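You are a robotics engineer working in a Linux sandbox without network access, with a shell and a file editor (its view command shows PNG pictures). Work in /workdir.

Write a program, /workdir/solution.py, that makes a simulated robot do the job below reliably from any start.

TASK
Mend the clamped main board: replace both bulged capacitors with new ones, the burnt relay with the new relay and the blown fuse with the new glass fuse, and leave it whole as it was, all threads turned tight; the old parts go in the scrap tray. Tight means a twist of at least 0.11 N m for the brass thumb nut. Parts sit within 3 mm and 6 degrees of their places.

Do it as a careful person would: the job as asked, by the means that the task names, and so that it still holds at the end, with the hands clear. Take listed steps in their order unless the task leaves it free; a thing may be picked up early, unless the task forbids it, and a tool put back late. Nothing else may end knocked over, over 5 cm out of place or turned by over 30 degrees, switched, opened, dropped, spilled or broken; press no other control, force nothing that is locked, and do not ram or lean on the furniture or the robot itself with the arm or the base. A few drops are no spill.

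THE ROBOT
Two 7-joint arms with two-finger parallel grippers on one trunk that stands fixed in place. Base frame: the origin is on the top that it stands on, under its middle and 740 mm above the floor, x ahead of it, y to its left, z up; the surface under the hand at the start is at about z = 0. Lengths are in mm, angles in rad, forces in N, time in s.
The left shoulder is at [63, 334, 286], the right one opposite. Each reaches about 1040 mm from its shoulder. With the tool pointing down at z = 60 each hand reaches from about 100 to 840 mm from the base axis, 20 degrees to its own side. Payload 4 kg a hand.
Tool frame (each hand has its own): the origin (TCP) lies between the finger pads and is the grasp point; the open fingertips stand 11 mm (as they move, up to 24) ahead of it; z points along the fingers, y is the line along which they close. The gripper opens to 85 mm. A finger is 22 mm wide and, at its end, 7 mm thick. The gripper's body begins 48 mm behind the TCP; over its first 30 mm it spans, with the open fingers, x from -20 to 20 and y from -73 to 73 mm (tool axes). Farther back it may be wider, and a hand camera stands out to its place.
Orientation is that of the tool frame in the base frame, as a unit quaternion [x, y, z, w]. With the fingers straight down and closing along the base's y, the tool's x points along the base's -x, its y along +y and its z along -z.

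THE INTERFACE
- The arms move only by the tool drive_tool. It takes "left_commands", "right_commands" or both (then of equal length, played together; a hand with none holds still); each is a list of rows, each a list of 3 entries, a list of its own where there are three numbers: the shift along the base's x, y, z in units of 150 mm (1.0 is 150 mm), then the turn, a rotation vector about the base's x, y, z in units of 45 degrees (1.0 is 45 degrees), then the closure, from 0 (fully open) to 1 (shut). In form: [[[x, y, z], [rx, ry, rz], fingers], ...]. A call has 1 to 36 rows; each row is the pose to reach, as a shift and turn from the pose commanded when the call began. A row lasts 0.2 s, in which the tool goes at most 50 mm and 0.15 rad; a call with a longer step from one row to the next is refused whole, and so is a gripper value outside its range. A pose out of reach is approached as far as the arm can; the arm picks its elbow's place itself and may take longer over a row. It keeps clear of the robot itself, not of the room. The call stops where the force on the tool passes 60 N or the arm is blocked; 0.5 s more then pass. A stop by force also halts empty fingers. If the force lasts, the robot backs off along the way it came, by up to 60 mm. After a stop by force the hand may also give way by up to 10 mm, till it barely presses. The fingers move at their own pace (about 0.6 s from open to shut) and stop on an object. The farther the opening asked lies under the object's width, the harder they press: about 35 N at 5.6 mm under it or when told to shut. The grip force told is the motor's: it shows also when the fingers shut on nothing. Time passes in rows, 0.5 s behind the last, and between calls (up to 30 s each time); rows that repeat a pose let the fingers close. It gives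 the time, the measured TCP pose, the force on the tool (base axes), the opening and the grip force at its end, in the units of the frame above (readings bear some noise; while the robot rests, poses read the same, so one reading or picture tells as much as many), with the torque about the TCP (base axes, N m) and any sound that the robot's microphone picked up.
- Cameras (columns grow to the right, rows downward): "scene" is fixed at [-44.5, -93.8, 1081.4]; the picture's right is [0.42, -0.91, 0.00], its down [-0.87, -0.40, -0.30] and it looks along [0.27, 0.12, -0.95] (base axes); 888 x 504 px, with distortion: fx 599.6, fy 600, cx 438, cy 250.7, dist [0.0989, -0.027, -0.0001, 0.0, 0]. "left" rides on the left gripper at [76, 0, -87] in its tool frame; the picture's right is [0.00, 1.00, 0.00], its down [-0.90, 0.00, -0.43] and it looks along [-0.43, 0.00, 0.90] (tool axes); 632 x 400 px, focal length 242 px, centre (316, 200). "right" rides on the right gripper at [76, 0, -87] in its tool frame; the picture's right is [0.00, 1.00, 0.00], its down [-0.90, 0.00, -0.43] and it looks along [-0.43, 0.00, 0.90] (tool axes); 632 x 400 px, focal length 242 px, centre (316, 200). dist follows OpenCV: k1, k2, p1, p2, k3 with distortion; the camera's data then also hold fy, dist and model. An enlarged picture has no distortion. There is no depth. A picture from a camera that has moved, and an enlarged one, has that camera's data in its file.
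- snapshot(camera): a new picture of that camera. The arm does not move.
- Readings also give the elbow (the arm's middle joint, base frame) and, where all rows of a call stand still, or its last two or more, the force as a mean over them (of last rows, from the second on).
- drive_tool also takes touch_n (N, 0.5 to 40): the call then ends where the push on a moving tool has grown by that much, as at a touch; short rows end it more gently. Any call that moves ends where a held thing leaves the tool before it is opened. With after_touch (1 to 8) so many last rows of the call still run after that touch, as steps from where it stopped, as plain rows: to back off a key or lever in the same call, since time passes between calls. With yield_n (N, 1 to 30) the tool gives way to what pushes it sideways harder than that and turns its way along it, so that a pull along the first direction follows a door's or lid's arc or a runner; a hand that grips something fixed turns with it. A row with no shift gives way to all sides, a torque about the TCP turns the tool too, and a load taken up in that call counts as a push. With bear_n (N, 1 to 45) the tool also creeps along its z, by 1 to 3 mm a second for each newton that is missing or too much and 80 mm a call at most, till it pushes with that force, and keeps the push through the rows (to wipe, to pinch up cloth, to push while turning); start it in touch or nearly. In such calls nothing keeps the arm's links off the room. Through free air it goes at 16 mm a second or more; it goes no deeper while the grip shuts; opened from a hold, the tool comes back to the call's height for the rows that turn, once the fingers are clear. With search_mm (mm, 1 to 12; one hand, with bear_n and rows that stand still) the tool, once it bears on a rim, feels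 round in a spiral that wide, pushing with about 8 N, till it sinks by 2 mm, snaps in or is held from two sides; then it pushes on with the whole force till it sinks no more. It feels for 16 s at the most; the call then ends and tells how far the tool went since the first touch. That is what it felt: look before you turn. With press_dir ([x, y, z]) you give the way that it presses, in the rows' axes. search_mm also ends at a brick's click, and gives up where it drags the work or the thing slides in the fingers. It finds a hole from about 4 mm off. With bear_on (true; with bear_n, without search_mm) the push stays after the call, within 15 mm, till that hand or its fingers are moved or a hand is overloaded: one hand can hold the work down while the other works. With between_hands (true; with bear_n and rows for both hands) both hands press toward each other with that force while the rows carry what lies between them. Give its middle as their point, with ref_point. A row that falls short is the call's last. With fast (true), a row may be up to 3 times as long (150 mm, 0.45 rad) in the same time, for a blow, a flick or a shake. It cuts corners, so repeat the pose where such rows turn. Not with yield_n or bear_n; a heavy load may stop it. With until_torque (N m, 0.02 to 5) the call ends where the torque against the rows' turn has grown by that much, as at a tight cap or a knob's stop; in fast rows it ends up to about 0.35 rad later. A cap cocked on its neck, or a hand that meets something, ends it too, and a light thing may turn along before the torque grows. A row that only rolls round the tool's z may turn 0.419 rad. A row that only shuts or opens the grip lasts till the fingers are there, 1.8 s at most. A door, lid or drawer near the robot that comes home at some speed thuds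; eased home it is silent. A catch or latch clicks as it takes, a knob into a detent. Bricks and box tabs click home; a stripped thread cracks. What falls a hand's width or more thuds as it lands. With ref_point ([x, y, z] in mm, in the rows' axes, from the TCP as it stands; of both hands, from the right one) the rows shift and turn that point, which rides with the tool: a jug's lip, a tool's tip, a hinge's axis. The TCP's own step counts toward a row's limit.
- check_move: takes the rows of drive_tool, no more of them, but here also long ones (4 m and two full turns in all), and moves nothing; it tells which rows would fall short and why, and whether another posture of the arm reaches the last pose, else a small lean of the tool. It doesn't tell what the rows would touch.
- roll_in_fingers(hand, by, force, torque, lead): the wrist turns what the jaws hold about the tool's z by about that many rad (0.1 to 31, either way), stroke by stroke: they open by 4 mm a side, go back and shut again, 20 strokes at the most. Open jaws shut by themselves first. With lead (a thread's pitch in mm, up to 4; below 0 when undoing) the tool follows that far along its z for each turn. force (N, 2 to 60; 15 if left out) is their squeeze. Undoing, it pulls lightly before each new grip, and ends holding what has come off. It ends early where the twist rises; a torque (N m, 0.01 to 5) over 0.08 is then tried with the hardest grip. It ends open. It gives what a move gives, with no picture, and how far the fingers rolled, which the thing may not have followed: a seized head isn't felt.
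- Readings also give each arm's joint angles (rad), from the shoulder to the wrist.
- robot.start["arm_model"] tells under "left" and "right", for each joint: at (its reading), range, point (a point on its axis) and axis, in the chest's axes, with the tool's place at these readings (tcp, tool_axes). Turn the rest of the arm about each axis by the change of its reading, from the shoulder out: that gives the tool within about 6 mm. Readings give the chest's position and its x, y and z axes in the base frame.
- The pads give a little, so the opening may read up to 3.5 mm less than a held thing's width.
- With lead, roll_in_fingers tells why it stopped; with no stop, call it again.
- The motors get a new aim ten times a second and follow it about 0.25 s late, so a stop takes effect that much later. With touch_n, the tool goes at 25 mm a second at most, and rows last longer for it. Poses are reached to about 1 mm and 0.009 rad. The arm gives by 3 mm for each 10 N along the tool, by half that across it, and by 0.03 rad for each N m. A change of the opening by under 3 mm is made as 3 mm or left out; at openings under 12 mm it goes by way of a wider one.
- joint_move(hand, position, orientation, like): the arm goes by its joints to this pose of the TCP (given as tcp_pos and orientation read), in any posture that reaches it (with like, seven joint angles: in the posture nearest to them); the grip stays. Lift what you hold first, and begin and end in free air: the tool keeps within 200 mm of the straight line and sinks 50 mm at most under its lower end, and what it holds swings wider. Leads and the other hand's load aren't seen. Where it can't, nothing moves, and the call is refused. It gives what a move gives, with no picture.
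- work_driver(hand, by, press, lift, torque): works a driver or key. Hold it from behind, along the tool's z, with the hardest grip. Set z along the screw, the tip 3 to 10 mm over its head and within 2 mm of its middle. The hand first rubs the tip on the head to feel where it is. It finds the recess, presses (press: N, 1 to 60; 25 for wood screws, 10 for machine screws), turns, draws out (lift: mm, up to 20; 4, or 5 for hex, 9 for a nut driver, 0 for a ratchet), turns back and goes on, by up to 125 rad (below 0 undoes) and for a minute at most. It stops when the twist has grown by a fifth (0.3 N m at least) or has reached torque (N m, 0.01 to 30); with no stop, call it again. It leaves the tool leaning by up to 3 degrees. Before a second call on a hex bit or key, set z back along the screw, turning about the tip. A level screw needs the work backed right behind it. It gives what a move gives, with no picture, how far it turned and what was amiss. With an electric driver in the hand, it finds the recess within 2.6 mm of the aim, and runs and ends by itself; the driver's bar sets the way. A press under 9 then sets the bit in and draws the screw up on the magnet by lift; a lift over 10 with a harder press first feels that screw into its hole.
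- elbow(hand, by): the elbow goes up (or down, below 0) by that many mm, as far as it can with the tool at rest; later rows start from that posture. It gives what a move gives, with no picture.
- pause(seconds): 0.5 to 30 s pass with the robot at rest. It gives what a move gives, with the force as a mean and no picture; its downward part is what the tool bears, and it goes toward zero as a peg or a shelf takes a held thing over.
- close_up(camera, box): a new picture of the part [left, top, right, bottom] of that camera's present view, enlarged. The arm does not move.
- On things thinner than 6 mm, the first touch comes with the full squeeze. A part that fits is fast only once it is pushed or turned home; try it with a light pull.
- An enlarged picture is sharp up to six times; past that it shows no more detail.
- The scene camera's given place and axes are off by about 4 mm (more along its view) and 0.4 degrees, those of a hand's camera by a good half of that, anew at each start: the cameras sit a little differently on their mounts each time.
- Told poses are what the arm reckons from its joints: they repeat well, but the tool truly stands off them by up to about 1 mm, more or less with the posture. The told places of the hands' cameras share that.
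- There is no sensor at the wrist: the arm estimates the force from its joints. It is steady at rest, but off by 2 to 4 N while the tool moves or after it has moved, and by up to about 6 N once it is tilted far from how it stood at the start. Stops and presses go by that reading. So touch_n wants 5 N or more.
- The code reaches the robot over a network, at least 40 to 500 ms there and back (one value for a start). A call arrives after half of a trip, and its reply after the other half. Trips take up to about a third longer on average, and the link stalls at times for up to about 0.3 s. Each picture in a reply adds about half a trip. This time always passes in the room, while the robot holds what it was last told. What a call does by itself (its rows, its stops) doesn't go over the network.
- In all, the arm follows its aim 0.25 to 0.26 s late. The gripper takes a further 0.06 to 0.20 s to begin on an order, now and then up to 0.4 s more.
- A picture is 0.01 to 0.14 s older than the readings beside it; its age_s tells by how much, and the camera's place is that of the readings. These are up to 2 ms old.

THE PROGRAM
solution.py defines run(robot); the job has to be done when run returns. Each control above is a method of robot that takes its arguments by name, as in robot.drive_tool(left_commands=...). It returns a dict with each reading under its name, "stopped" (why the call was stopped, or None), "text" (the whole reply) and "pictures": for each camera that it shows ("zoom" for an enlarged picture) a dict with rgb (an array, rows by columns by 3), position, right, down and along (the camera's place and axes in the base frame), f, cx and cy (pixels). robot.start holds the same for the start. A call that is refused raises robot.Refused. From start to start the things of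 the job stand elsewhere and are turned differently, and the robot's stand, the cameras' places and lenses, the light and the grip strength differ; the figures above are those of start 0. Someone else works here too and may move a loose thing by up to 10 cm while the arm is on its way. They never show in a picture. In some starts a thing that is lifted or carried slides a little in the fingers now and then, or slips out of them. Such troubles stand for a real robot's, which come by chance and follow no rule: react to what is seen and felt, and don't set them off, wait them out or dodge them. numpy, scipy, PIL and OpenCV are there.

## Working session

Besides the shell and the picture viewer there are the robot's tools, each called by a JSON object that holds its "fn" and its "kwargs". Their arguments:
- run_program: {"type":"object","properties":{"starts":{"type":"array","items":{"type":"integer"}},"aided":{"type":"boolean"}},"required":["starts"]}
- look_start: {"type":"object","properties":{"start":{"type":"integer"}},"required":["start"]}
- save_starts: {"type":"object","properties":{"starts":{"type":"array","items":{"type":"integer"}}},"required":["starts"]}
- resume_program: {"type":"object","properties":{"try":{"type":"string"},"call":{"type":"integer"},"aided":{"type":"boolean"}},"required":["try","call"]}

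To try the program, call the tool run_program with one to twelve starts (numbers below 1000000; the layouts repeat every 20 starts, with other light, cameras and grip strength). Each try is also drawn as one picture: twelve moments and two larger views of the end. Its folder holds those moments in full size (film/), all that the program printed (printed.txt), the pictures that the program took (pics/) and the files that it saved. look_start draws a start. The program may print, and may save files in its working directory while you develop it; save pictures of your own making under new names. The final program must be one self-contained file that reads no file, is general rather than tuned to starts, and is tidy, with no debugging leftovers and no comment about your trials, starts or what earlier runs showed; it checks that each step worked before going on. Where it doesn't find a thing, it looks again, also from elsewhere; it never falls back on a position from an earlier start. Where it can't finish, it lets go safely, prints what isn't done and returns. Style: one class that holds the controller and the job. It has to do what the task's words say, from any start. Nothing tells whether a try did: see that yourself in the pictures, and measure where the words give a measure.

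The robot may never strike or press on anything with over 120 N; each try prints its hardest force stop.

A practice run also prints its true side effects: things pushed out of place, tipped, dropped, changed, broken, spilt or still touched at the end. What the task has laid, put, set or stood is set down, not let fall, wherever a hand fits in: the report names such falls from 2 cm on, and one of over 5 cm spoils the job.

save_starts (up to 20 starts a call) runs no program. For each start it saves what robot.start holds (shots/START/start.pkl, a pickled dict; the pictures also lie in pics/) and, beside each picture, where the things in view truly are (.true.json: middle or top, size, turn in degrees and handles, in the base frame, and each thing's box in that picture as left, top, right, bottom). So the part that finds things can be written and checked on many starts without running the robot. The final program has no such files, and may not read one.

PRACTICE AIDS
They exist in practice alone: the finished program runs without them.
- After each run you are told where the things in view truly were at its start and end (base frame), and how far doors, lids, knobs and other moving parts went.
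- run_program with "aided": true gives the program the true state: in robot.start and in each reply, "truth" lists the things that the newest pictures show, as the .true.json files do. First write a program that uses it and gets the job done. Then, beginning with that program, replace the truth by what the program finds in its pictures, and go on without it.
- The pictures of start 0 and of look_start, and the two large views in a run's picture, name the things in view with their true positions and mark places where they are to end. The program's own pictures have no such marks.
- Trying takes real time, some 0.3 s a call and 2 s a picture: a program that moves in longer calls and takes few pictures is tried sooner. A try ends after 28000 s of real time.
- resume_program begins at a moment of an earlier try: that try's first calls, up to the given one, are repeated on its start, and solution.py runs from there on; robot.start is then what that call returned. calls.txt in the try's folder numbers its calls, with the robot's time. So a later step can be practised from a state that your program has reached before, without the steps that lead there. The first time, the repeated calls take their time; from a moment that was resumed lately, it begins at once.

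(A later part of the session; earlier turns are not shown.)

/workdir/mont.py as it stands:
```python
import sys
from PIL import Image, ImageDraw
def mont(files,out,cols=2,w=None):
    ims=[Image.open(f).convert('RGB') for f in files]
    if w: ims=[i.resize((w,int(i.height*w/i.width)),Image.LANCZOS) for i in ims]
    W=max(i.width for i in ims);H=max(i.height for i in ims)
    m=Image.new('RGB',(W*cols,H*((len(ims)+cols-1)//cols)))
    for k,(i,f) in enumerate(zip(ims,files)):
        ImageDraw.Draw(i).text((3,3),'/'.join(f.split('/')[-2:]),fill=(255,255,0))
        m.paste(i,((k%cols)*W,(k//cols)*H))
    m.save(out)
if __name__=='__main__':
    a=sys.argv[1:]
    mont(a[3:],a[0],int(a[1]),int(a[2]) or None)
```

```bash
cd /workdir && sed -n 2095,2384p solution.py; python3 mont.py /tmp/m483.png 6 300 $(ls runs/031_start483/pics/*_zoom.png | tail -42)
```

```text
    def unscrew(self, name):
        stroke, start = self.get_round_nut(name, 1), self.things[name]
        for turned in np.arange(stroke, 75, stroke):
            self.close_on(RIGHT, name, shift(z=(turned - stroke) * THREAD_PITCH / (2 * np.pi)) @ start)
            self.spin(stroke)
            if turned > THREAD_LENGTH and self.comes_away():
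                self.fitted.remove(name)
                return self.move_by(RIGHT, z=8)
            self.let_go(RIGHT)
            self.set_fingers(RIGHT, 28)
            self.spin(-stroke, follow=False)
        raise RuntimeError(f"the {name} does not come off")

    def hold_upright(self, name):
        """Gets a loose nut into the right hand, top up; one that lies otherwise is stood up on the bench first."""
        for _ in range(5):
            hand = self.get_hold_of(name, [RIGHT])
            if self.held[hand][1][2, 2] < -0.98:
                return
            self.put(hand, self.layings(hand, self.clear_spots(hand, [hand], slice(0, 150, 4)),
                                        lambda frame: angle_between(frame[:3, 2], UP) / 5))
            self.astray.add(name)
        raise RuntimeError(f"the {name} will not stand upright")

    def take_nut_off(self, name):
        if name in self.fitted:
            self.unscrew(name)
        self.hold_upright(name)
        self.put_aside(RIGHT, self.seats[name])

    def start_thread(self, name):
        """Sets the held nut on its stud and turns it till the thread holds it; returns the stroke."""
        on_top = shift(z=STUD_TOP - COVER_TOP) @ self.seats[name]
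        for offset in OFFSETS[:7]:
            tool, stroke = self.over_stud(name, self.top_grips(name, on_top)[0][1], -1)
            self.measure_hold(RIGHT)
            nut = tool @ self.held[RIGHT][1]
            tool = shift(*on_top[:3, 3] + offset) @ pose(axes=squared(name, nut, UP)[:3, :3]) @ inverse(nut) @ tool
            self.glide(RIGHT, shift(z=2) @ tool)
            self.move_by(RIGHT, z=-5.5, pace=1, dwell=1)
            self.spin(-stroke, pivot=self.tool(RIGHT)[:3, :3] @ self.held[RIGHT][1][:3, 3])
            if not self.comes_away():
                return stroke
            self.move_by(RIGHT, z=15)
        self.set_down(RIGHT)
        raise RuntimeError(f"the {name} does not take the thread")

    def put_nut_on(self, name):
        if name not in self.fitted:
            self.hold_upright(name)
            self.wound[name] = self.start_thread(name)
            self.fitted.add(name)
            self.let_go(RIGHT)
            self.set_fingers(RIGHT, 28)
            self.move_by(RIGHT, z=30)
        rest_of_thread = max(0, 1.5 * THREAD_LENGTH - self.wound[name]) * THREAD_PITCH / (2 * np.pi)
        self.things[name] = shift(z=rest_of_thread) @ self.seats[name]
        self.get_round_nut(name, -1)
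        for _ in range(4):
            reply = self.call("roll_in_fingers", hand=RIGHT, by=31, force=30, torque=TIGHT, lead=THREAD_PITCH)
            self.wound[name] += reply.get("fingers rolled", 0)
            if reply["stopped"]:
                break
        self.aim[RIGHT], self.closure[RIGHT] = self.tool(RIGHT), 1 - 30 / 85
        self.glide(RIGHT, shift(z=HOVER) @ self.aim[RIGHT])
        if "torque asked for" not in (reply["stopped"] or "") or self.wound[name] < THREAD_LENGTH:
            raise RuntimeError(f"the {name} is not tight on the cover")
        self.things[name] = self.seats[name]

    # ---------------------------------------------------------------- the cover

    def slide_way(self, grip):
        """Options for the right hand to slide the held cover in over the studs from either end."""
        seated = self.seats["cover"] @ inverse(grip)
        over = shift(z=COVER_LIFT) @ seated
        return [(cost, [shift(*side * COVER_SLIDE * self.board[:3, 1]) @ over, over, seated])
                for cost, side in ((0.0, -1), (3.0, 1))]

    def lift_cover(self):
        """Takes the cover and raises it: just over the studs if it sits on them, else well clear of the board."""
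        seated = "cover" in self.fitted
        self.get_hold_of("cover", [RIGHT])
        if not seated and lowest("cover", self.tool(RIGHT) @ self.held[RIGHT][1]) > 25:
            self.glide(RIGHT, shift(z=HOVER) @ self.aim[RIGHT])
        self.measure_hold(RIGHT)
        return seated

    def slide_cover(self, tool):
        self.drive(RIGHT, tool, pace=8, touch_n=12)
        if self.now["stopped"]:
            raise RuntimeError("the cover catches on something")

    def take_cover_off(self):
        if self.lift_cover():
            outside, over, _ = self.slide_way(self.held[RIGHT][1])[0][1]
            self.glide(RIGHT, over)
            self.slide_cover(outside)
        self.put_aside(RIGHT, self.seats["cover"])

    def put_cover_on(self):
        hand = RIGHT
        self.lift_cover()
        grip = self.held[hand][1]
        outside, over, _ = self.approach(hand, self.slide_way(grip), self.opening(hand) + 12, ["board", "studs"])
        self.measure_hold(hand)
        slid = grip @ inverse(self.held[hand][1])
        self.glide(hand, outside @ slid)
        self.slide_cover(over @ slid)
        for offset in OFFSETS:
            self.measure_hold(hand)
            tool = shift(*offset) @ self.seats["cover"] @ inverse(self.held[hand][1])
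            self.glide(hand, shift(z=9) @ tool)
            self.move_by(hand, z=-10.5, pace=1.5, dwell=1, touch_n=12)
            if self.height(hand) < tool[2, 3] + 1.5:
                self.fitted.add("cover")
                return self.release(hand, self.opening(hand) + 14, self.seats["cover"])
            self.glide(hand, shift(z=COVER_LIFT) @ tool)
        raise RuntimeError("the cover does not go over the studs")

    # ---------------------------------------------------------------- the parts

    def press_home(self, hand, tool, wiggle):
        """Pushes the held part down to where the tool has this pose; tells whether it snapped in.

        While the push is still light, the hand wiggles along the line on which it closes, so that pins find holes.
        """
        def aim_past_touch(depth, **options):
            self.move_by(hand, z=self.height(hand) - depth - self.aim[hand][2, 3], **options)

        widths = np.interp(np.arange(30), (0, 15, 24, 27), (wiggle, wiggle, wiggle / 2, 0))
        sway = np.outer(widths * np.sin(np.arange(1, 31) * np.pi / 5), unit(tool[:3, 1] * (1, 1, 0)))
        self.glide(hand, shift(z=10) @ tool)
        self.move_by(hand, z=-7.5, pace=1, dwell=1)
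        aim_past_touch(-0.5)
        self.play(hand, -3.5 * UP, np.zeros(3), 28, 2, sway=sway)
        snapped = self.heard("snap")
        for push in (5.5, 7.0, 8.5, 8.5, 8.5):
            height = self.height(hand)
            aim_past_touch(push, pace=0.7, dwell=2)
            snapped |= self.heard("snap")
            if push > 6 and snapped or push > 8 and self.height(hand) > height - 0.7:
                break
        aim_past_touch(0)
        return snapped

    def plug_in(self, name, socket):
        """Plugs a new capacitor or relay into an empty socket."""
        hand, kind = self.fetch(name, self.seats[socket]), kind_of(name)
        seat, opening = self.bias[hand] @ self.seats[socket], self.grip_width[hand] + 10
        self.work_with(hand)
        for aside in (0, 0, 0.8, -0.8, 0, 1.4, -1.4):
            options = self.from_above([(0.0, seat @ inverse(self.held[hand][1]))])
            planned = self.approach(hand, options, opening, ["board"])[1]
            self.measure_hold(hand)
            tool = self.find_holes(hand, kind, seat) @ shift(y=aside) @ inverse(self.held[hand][1])
            if self.apart(tool, planned) > 20:
                raise RuntimeError(f"the {name} sits otherwise in the fingers than it did")
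            self.glide(hand, shift(z=HOVER) @ tool)
            if self.press_home(hand, tool, 2.2):
                self.fitted.add(name)
                return self.release(hand, opening, self.seats[socket])
            self.glide(hand, shift(z=HOVER) @ tool)
        self.set_down(hand)
        raise RuntimeError(f"the {name} does not go into its socket")

    def fetch_fuse(self, name, socket):
        """Gets the new fuse, held at a slant, into a hand that can bring it to the clips; returns that hand."""
        options = self.from_above(self.fuse_grips(name, self.seats[socket]))
        hands = [hand for hand in (LEFT, RIGHT) if self.effort(hand, options, 15, ["clips"]) < np.inf] or [LEFT, RIGHT]
        for _ in range(3):
            hand = self.holder(name) or self.pick_up(name, hands, [self.fuse_grips]) or self.get_hold_of(name)
            if hand in hands and 0.5 < abs(self.held[hand][1][2, 2]) < 0.85:
                return hand
            self.lay_in_the_open(hand, hands, [self.fuse_grips])
        raise RuntimeError(f"no hand gets the {name} at a slant")

    def line_up(self, hand, tool):
        """The tool's pose for the clips, corrected till the fuse is seen to come down between their end plates."""
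        correction = np.zeros(3)
        for _ in range(4):
            self.glide(hand, shift(*correction + 12 * UP) @ tool)
            self.move_by(hand, z=-5.5, pace=1, dwell=1)
            error = self.off_the_clips(hand)
            correction = np.clip(correction + error, -3.5, 3.5)
            if norm(error) < 0.35:
                break
        return shift(*correction) @ tool

    def clip_in(self, name, socket):
        """Presses the new fuse into the empty clips."""
        hand = self.fetch_fuse(name, socket)
        seat = self.bias[hand] @ self.seats[socket]
        middle = shift(z=BODIES["fuse"][3] / 2)
        for offset in OFFSETS[:6]:
            grip = self.held[hand][1] @ middle
            tools = [(abs(roll - 90) / 7, seat @ middle @ turn("y", flip) @ turn("z", roll) @ inverse(grip))
                     for flip in (0, 180) for roll in range(0, 360, 5)]
            tools = [(np.degrees(np.arcsin(abs(tool[2, 1]))) / 7, tool) for _, tool in tools if tool[2, 2] < -0.5]
            planned = self.approach(hand, self.from_above(tools), 15, ["clips"], slack=-1.5)[1]
            self.measure_hold(hand)
            tool = planned @ grip @ inverse(self.held[hand][1] @ middle)
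            self.glide(hand, shift(z=HOVER) @ tool)
            if self.press_home(hand, shift(*offset) @ self.line_up(hand, tool), 0):
                self.fitted.add(name)
                return self.release(hand, 15, self.seats[socket])
            self.glide(hand, shift(z=HOVER) @ tool)
        self.set_down(hand)
        raise RuntimeError(f"the {name} does not go into its clips")

    def fit(self, name, socket):
        """Puts a new part in an old one's place. A capacitor that then shows the wrong side is pulled and turned."""
        kind = kind_of(name)
        if name not in self.things or self.apart(self.things[name], self.seats[socket]) > 0:
            (self.clip_in if kind == "fuse" else self.plug_in)(name, socket)
        if kind == "capacitor" and not self.shows_stripe(name):
            self.things[name] = self.seats[socket] @ turn("z", 180)
            self.get_hold_of(name)
            raise RuntimeError(f"the {name} was in the wrong way round")

    # ---------------------------------------------------------------- the job

    def back_off(self):
        """After a trouble: frees the fingers of what is fast, and draws the hands up."""
        for hand in OTHER:
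            self.aim[hand] = self.tool(hand)
            if self.held[hand] and self.held[hand][0] in self.fitted:
                self.let_go(hand)
            if not self.held[hand] and self.closure[hand] == 1:
                self.set_fingers(hand, self.grip_width[hand] + 10)
            if self.height(hand) < 130:
                self.move_by(hand, z=HOVER, pace=10)

    def set_down(self, hand):
        """Lays what a hand holds on the open bench or, if there is no way there, on what is under it."""
        if self.held[hand]:
            name = self.held[hand][0]
            try:
                if name in (*NUTS, "cover"):
                    self.put_aside(hand, self.seats[name])
                else:
                    self.lay_on(hand, self.clear_spots(hand))
            except NoWay:
                self.move_by(hand, z=-self.height(hand), pace=10, touch_n=8)
                self.release(hand, self.grip_width[hand] + 12)
            self.astray.add(name)

    def attempt(self, step, *arguments):
        """Does a step of the job and tells whether it could. After a trouble it goes on from how things then are.

        After every second trouble, what the hands hold is laid down, so as to be looked at and gripped anew.
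        """
        for tried in range(8):
            try:
                if tried:
                    self.back_off()
                for hand in OTHER if tried in (2, 4, 6) else ():
                    self.set_down(hand)
                step(*arguments)
                return True
            except (RuntimeError, ValueError, self.robot.Refused) as error:
                print(f"Trouble: {error}.")
        return False

    def steps(self):
        """The job's steps in their order: what each does, its method and that method's arguments."""
        yield "find the board, the tray and the new parts", self.set_up
        for nut in NUTS:
            yield f"take the {nut} off", self.take_nut_off, nut
        yield "take the cover off", self.take_cover_off
        yield "find the bulged capacitors", self.find_bulged
        for old, new in REPLACEMENTS.items():
            yield f"put the {old} in the scrap tray", self.scrap, old
            yield f"fit the {new}", self.fit, new, old
        yield "put the cover on", self.put_cover_on
        for nut in NUTS:
            yield f"screw the {nut} tight", self.put_nut_on, nut

    def mend(self):
        to_do = list(self.steps())
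        try:
            while to_do and self.attempt(*to_do[0][1:]):
                to_do.pop(0)
        finally:
            for hand, step in product(OTHER, (self.set_down, self.rest)):
                self.attempt(step, hand)
            print(f"Not done: {'; '.join(step[0] for step in to_do)}." if to_do else "The board is mended.")


def run(robot):
    Mender(robot).mend()
```

View /tmp/m483.png

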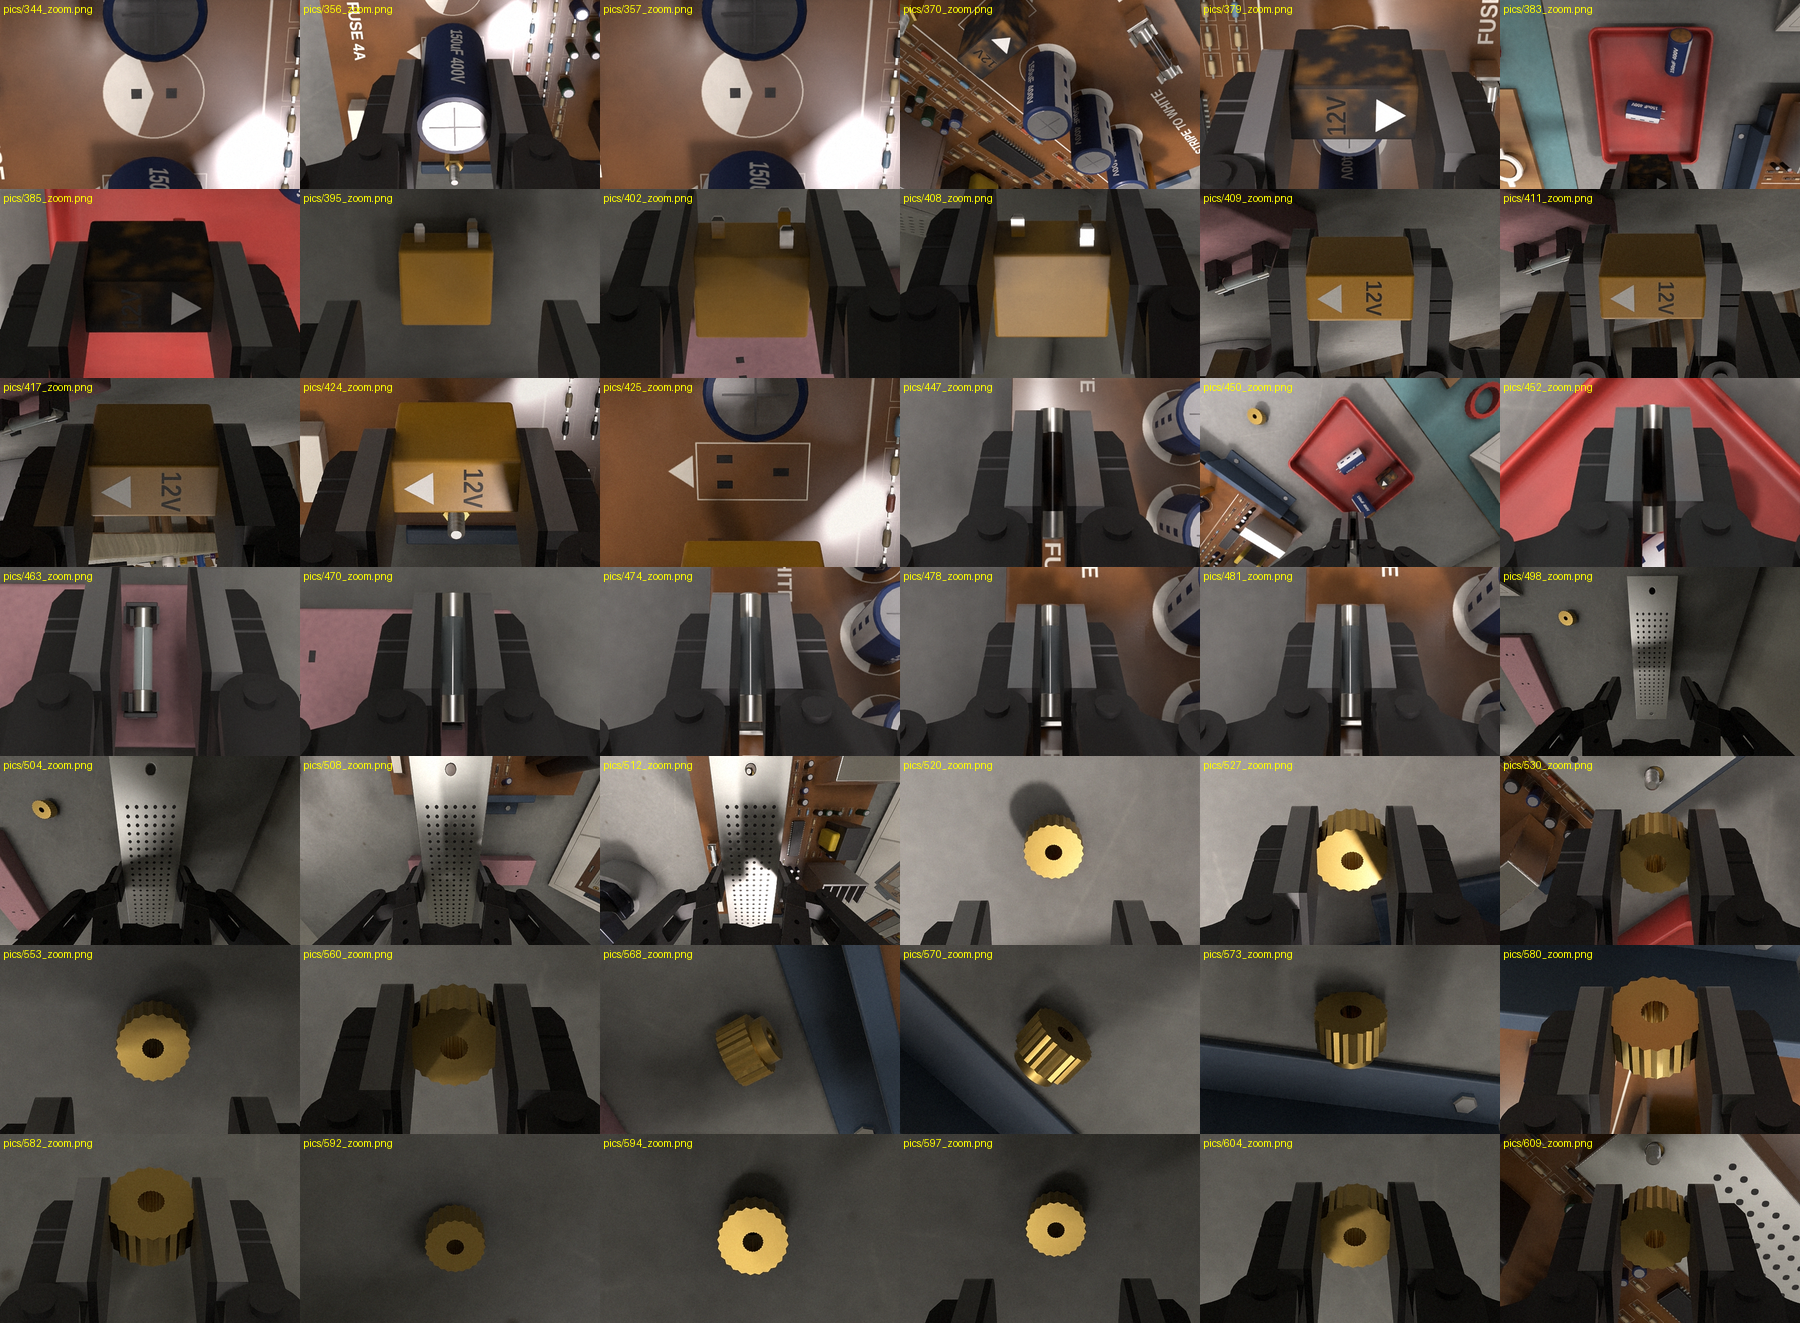

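```bash
cd /workdir && for s in 473 476 478 482 483; do echo "== $s"; ls runs/031_start$s/film | tr '\n' ' '; echo; grep -n "roll_in" runs/031_start$s/calls.txt | tr '\n' ';'; echo; done; python3 mont.py /tmp/a.png 2 900 runs/031_start483/film/08_928s.png runs/031_start483/pics/512_zoom.png runs/031_start483/pics/566_scene.png runs/031_start483/pics/589_scene.png
```

```text
== 473
00_0s.png 01_65s.png 02_88s.png 03_143s.png 04_210s.png 05_342s.png 06_466s.png 07_675s.png 08_767s.png 09_945s.png 10_1152s.png 11_1442s.png 
541:541 1151.7 s roll_in_fingers;542:542 1229.8 s roll_in_fingers;571:571 1351.2 s roll_in_fingers;572:572 1411.4 s roll_in_fingers;573:573 1435.8 s roll_in_fingers;
== 476
00_0s.png 01_60s.png 02_91s.png 03_139s.png 04_246s.png 05_392s.png 06_524s.png 07_668s.png 08_807s.png 09_1002s.png 10_1234s.png 11_1527s.png 
588:588 1234.4 s roll_in_fingers;589:589 1314.3 s roll_in_fingers;617:617 1436.1 s roll_in_fingers;618:618 1495.8 s roll_in_fingers;619:619 1520.8 s roll_in_fingers;
== 478
00_0s.png 01_61s.png 02_106s.png 03_159s.png 04_271s.png 05_397s.png 06_606s.png 07_780s.png 08_966s.png 09_1133s.png 10_1427s.png 11_1661s.png 
522:522 1310.6 s roll_in_fingers;523:523 1382.0 s roll_in_fingers;524:524 1404.0 s roll_in_fingers;571:571 1571.7 s roll_in_fingers;572:572 1631.8 s roll_in_fingers;573:573 1655.2 s roll_in_fingers;
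== 482
00_0s.png 01_66s.png 02_102s.png 03_152s.png 04_253s.png 05_411s.png 06_636s.png 07_772s.png 08_920s.png 09_1135s.png 10_1400s.png 11_1789s.png 
677:677 1489.9 s roll_in_fingers;678:678 1568.1 s roll_in_fingers;709:709 1699.3 s roll_in_fingers;710:710 1760.1 s roll_in_fingers;711:711 1783.2 s roll_in_fingers;
== 483
00_0s.png 01_64s.png 02_97s.png 03_139s.png 04_236s.png 05_389s.png 06_570s.png 07_751s.png 08_928s.png 09_1094s.png 10_1312s.png 11_1549s.png 
494:494 1163.4 s roll_in_fingers;495:495 1242.0 s roll_in_fingers;570:570 1458.6 s roll_in_fingers;571:571 1518.2 s roll_in_fingers;572:572 1543.3 s roll_in_fingers;
```

View /tmp/a.png

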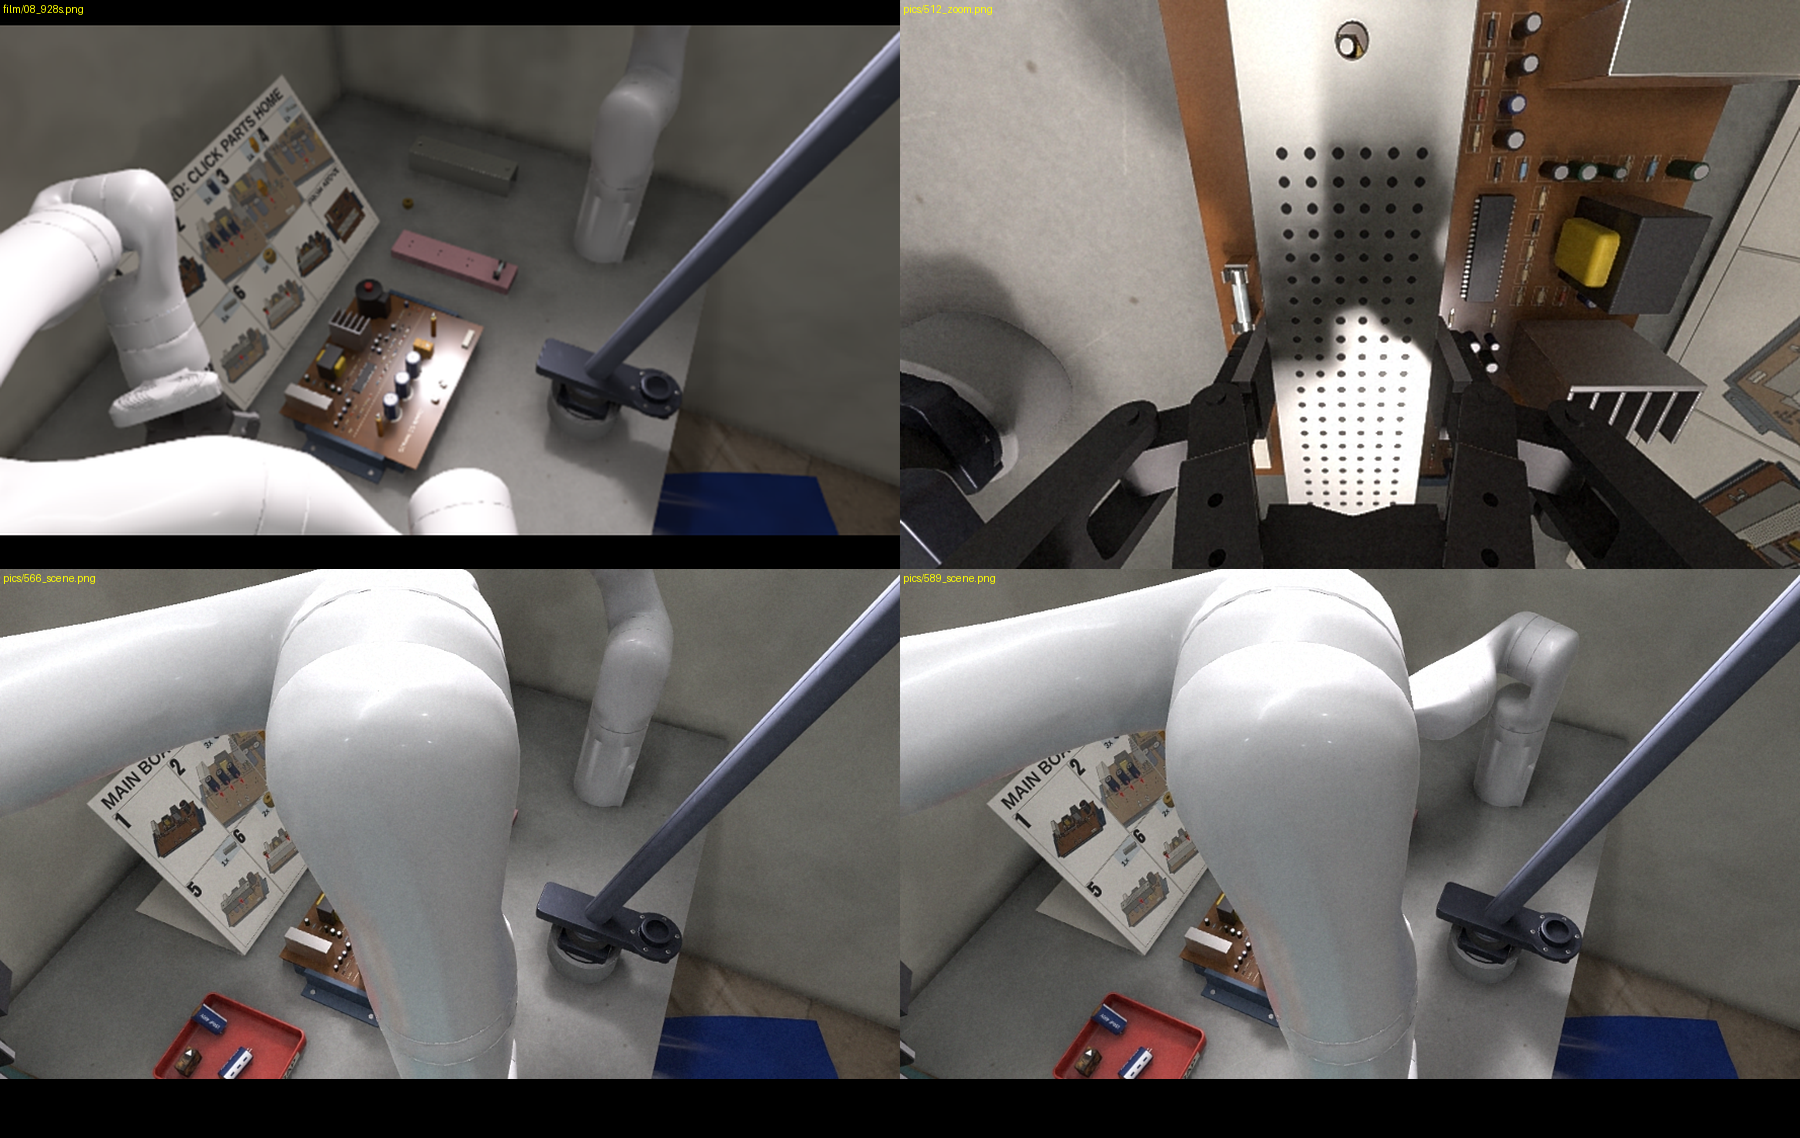

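View /workdir/runs/031_start476/film.png

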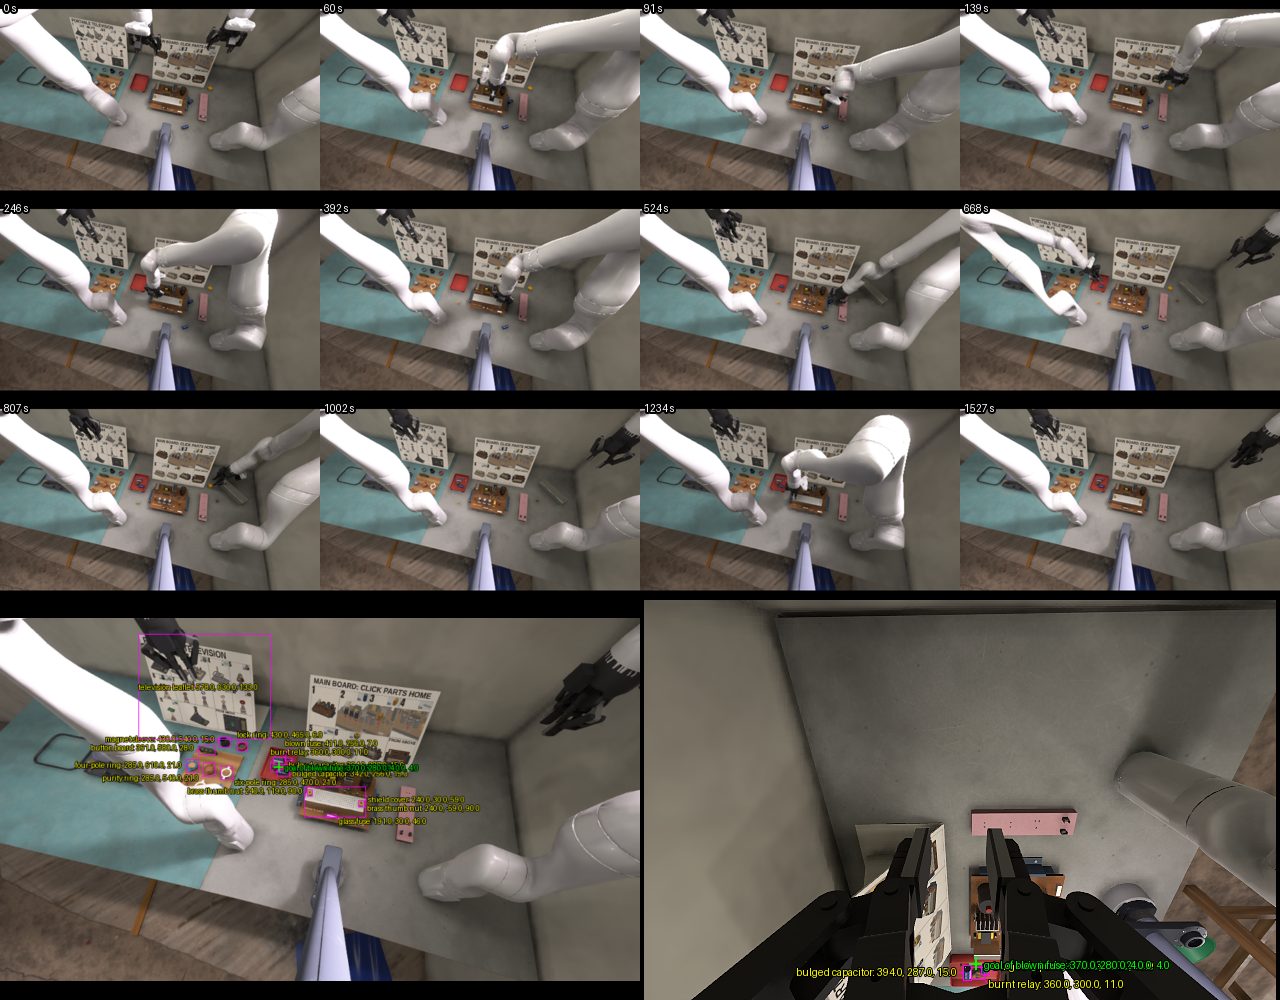

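View /workdir/runs/031_start478/film.png

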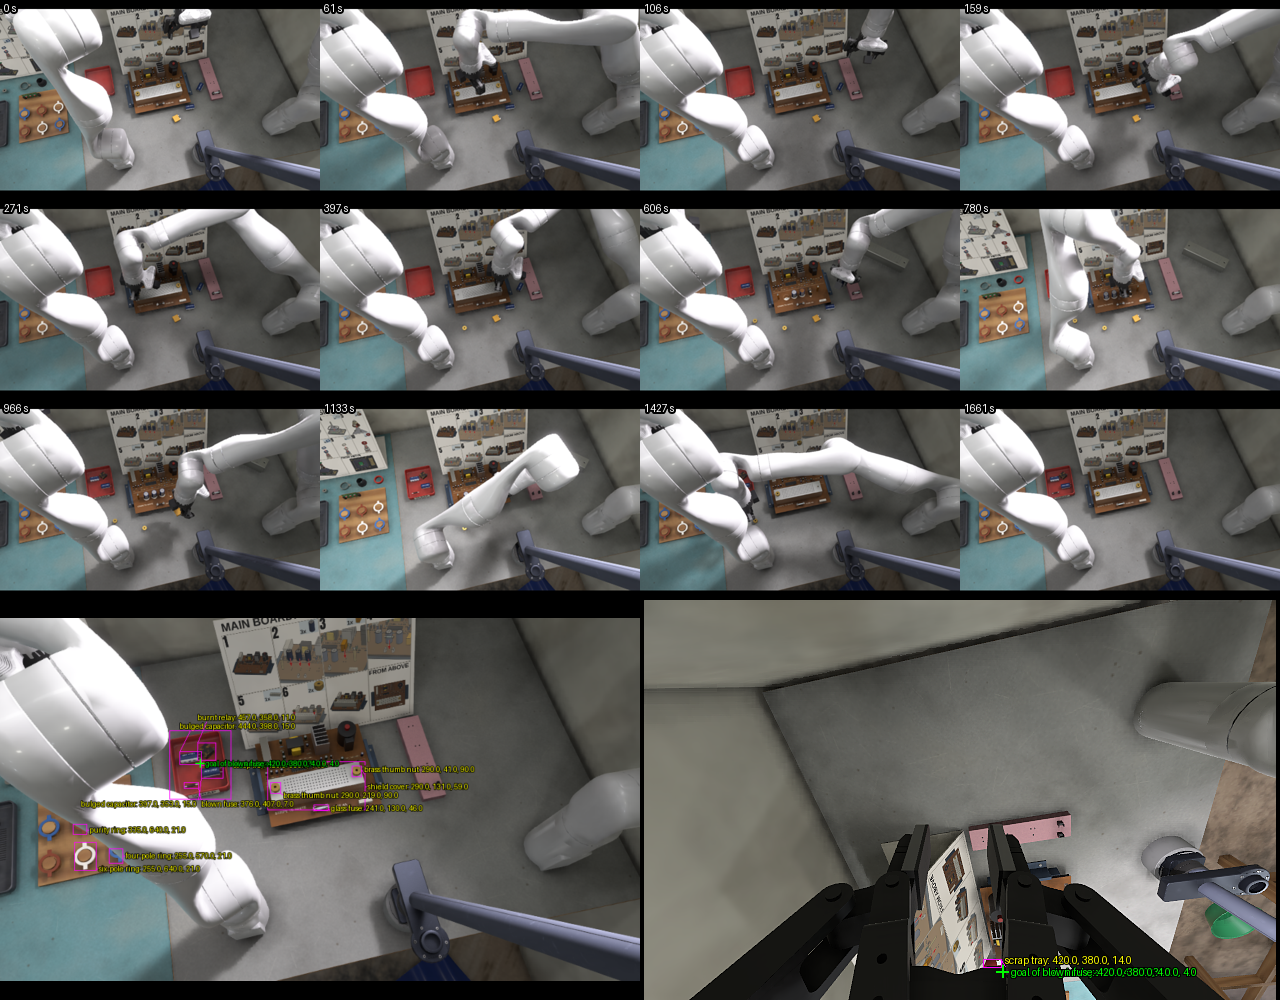

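View /workdir/runs/031_start473/film.png

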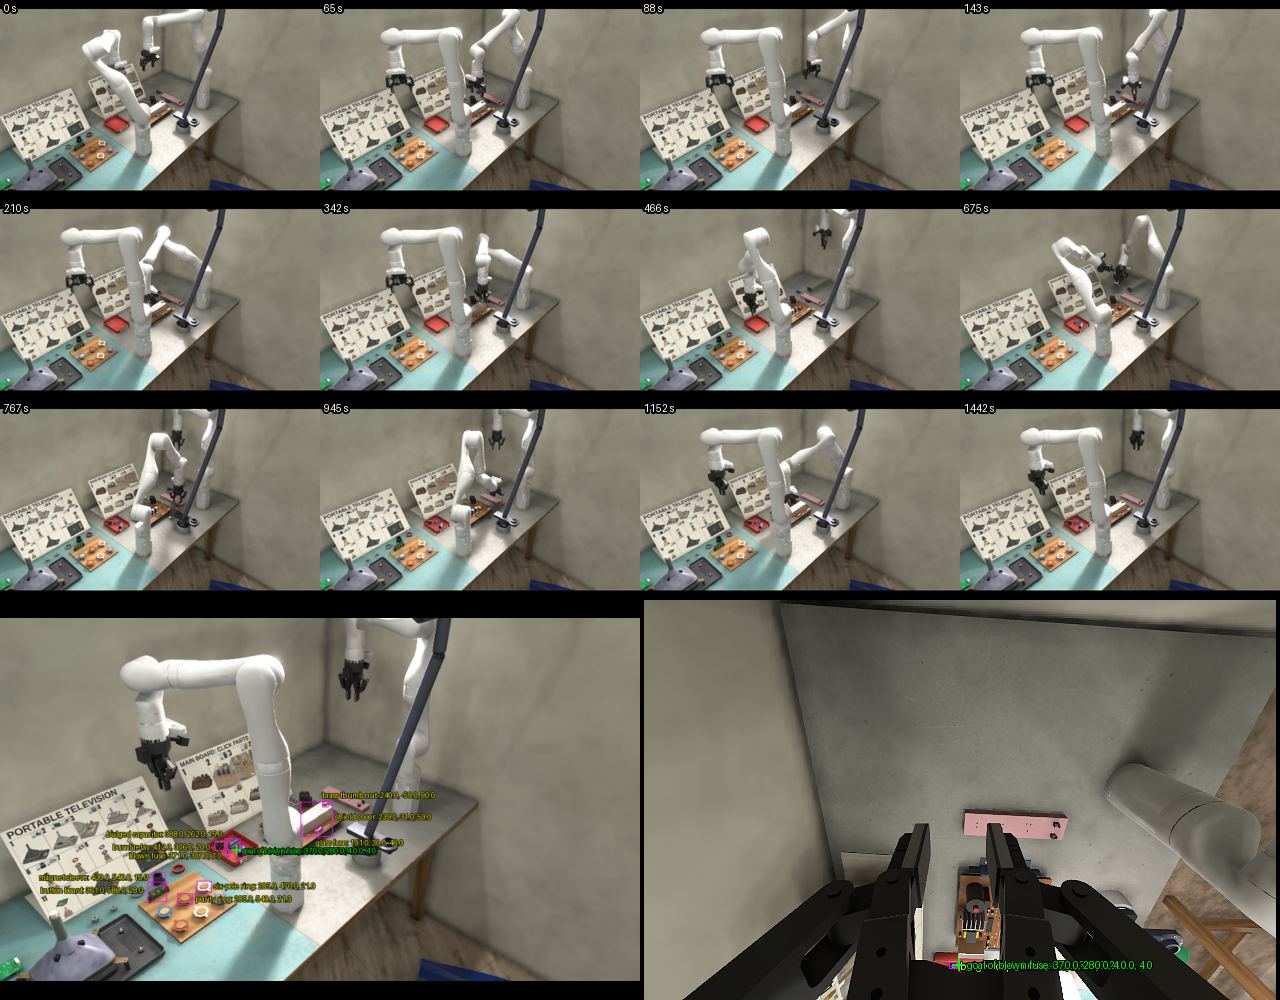

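```bash
cd /workdir && ls runs/031_start482/pics/*.png | tail -60 | xargs -n1 basename | tr '\n' ' '; python3 mont.py /tmp/m482.png 6 300 $(ls runs/031_start482/pics/*.png | tail -36)
```

```text
404_zoom.png 409_right.png 410_left.png 411_scene.png 416_zoom.png 418_zoom.png 421_zoom.png 428_zoom.png 434_zoom.png 435_zoom.png 437_zoom.png 443_zoom.png 448_zoom.png 449_zoom.png 462_zoom.png 463_zoom.png 475_zoom.png 485_zoom.png 488_zoom.png 490_zoom.png 500_zoom.png 507_zoom.png 512_zoom.png 513_zoom.png 516_zoom.png 522_zoom.png 530_zoom.png 531_zoom.png 543_zoom.png 556_zoom.png 559_zoom.png 561_zoom.png 570_zoom.png 577_zoom.png 585_zoom.png 586_zoom.png 588_zoom.png 594_zoom.png 600_zoom.png 601_zoom.png 625_zoom.png 628_zoom.png 630_zoom.png 640_zoom.png 647_zoom.png 652_zoom.png 656_zoom.png 672_zoom.png 674_zoom.png 680_zoom.png 685_zoom.png 690_zoom.png 694_zoom.png 697_zoom.png 705_zoom.png 712_zoom.png 716_zoom.png 739_zoom.png 746_zoom.png 751_zoom.png 
```

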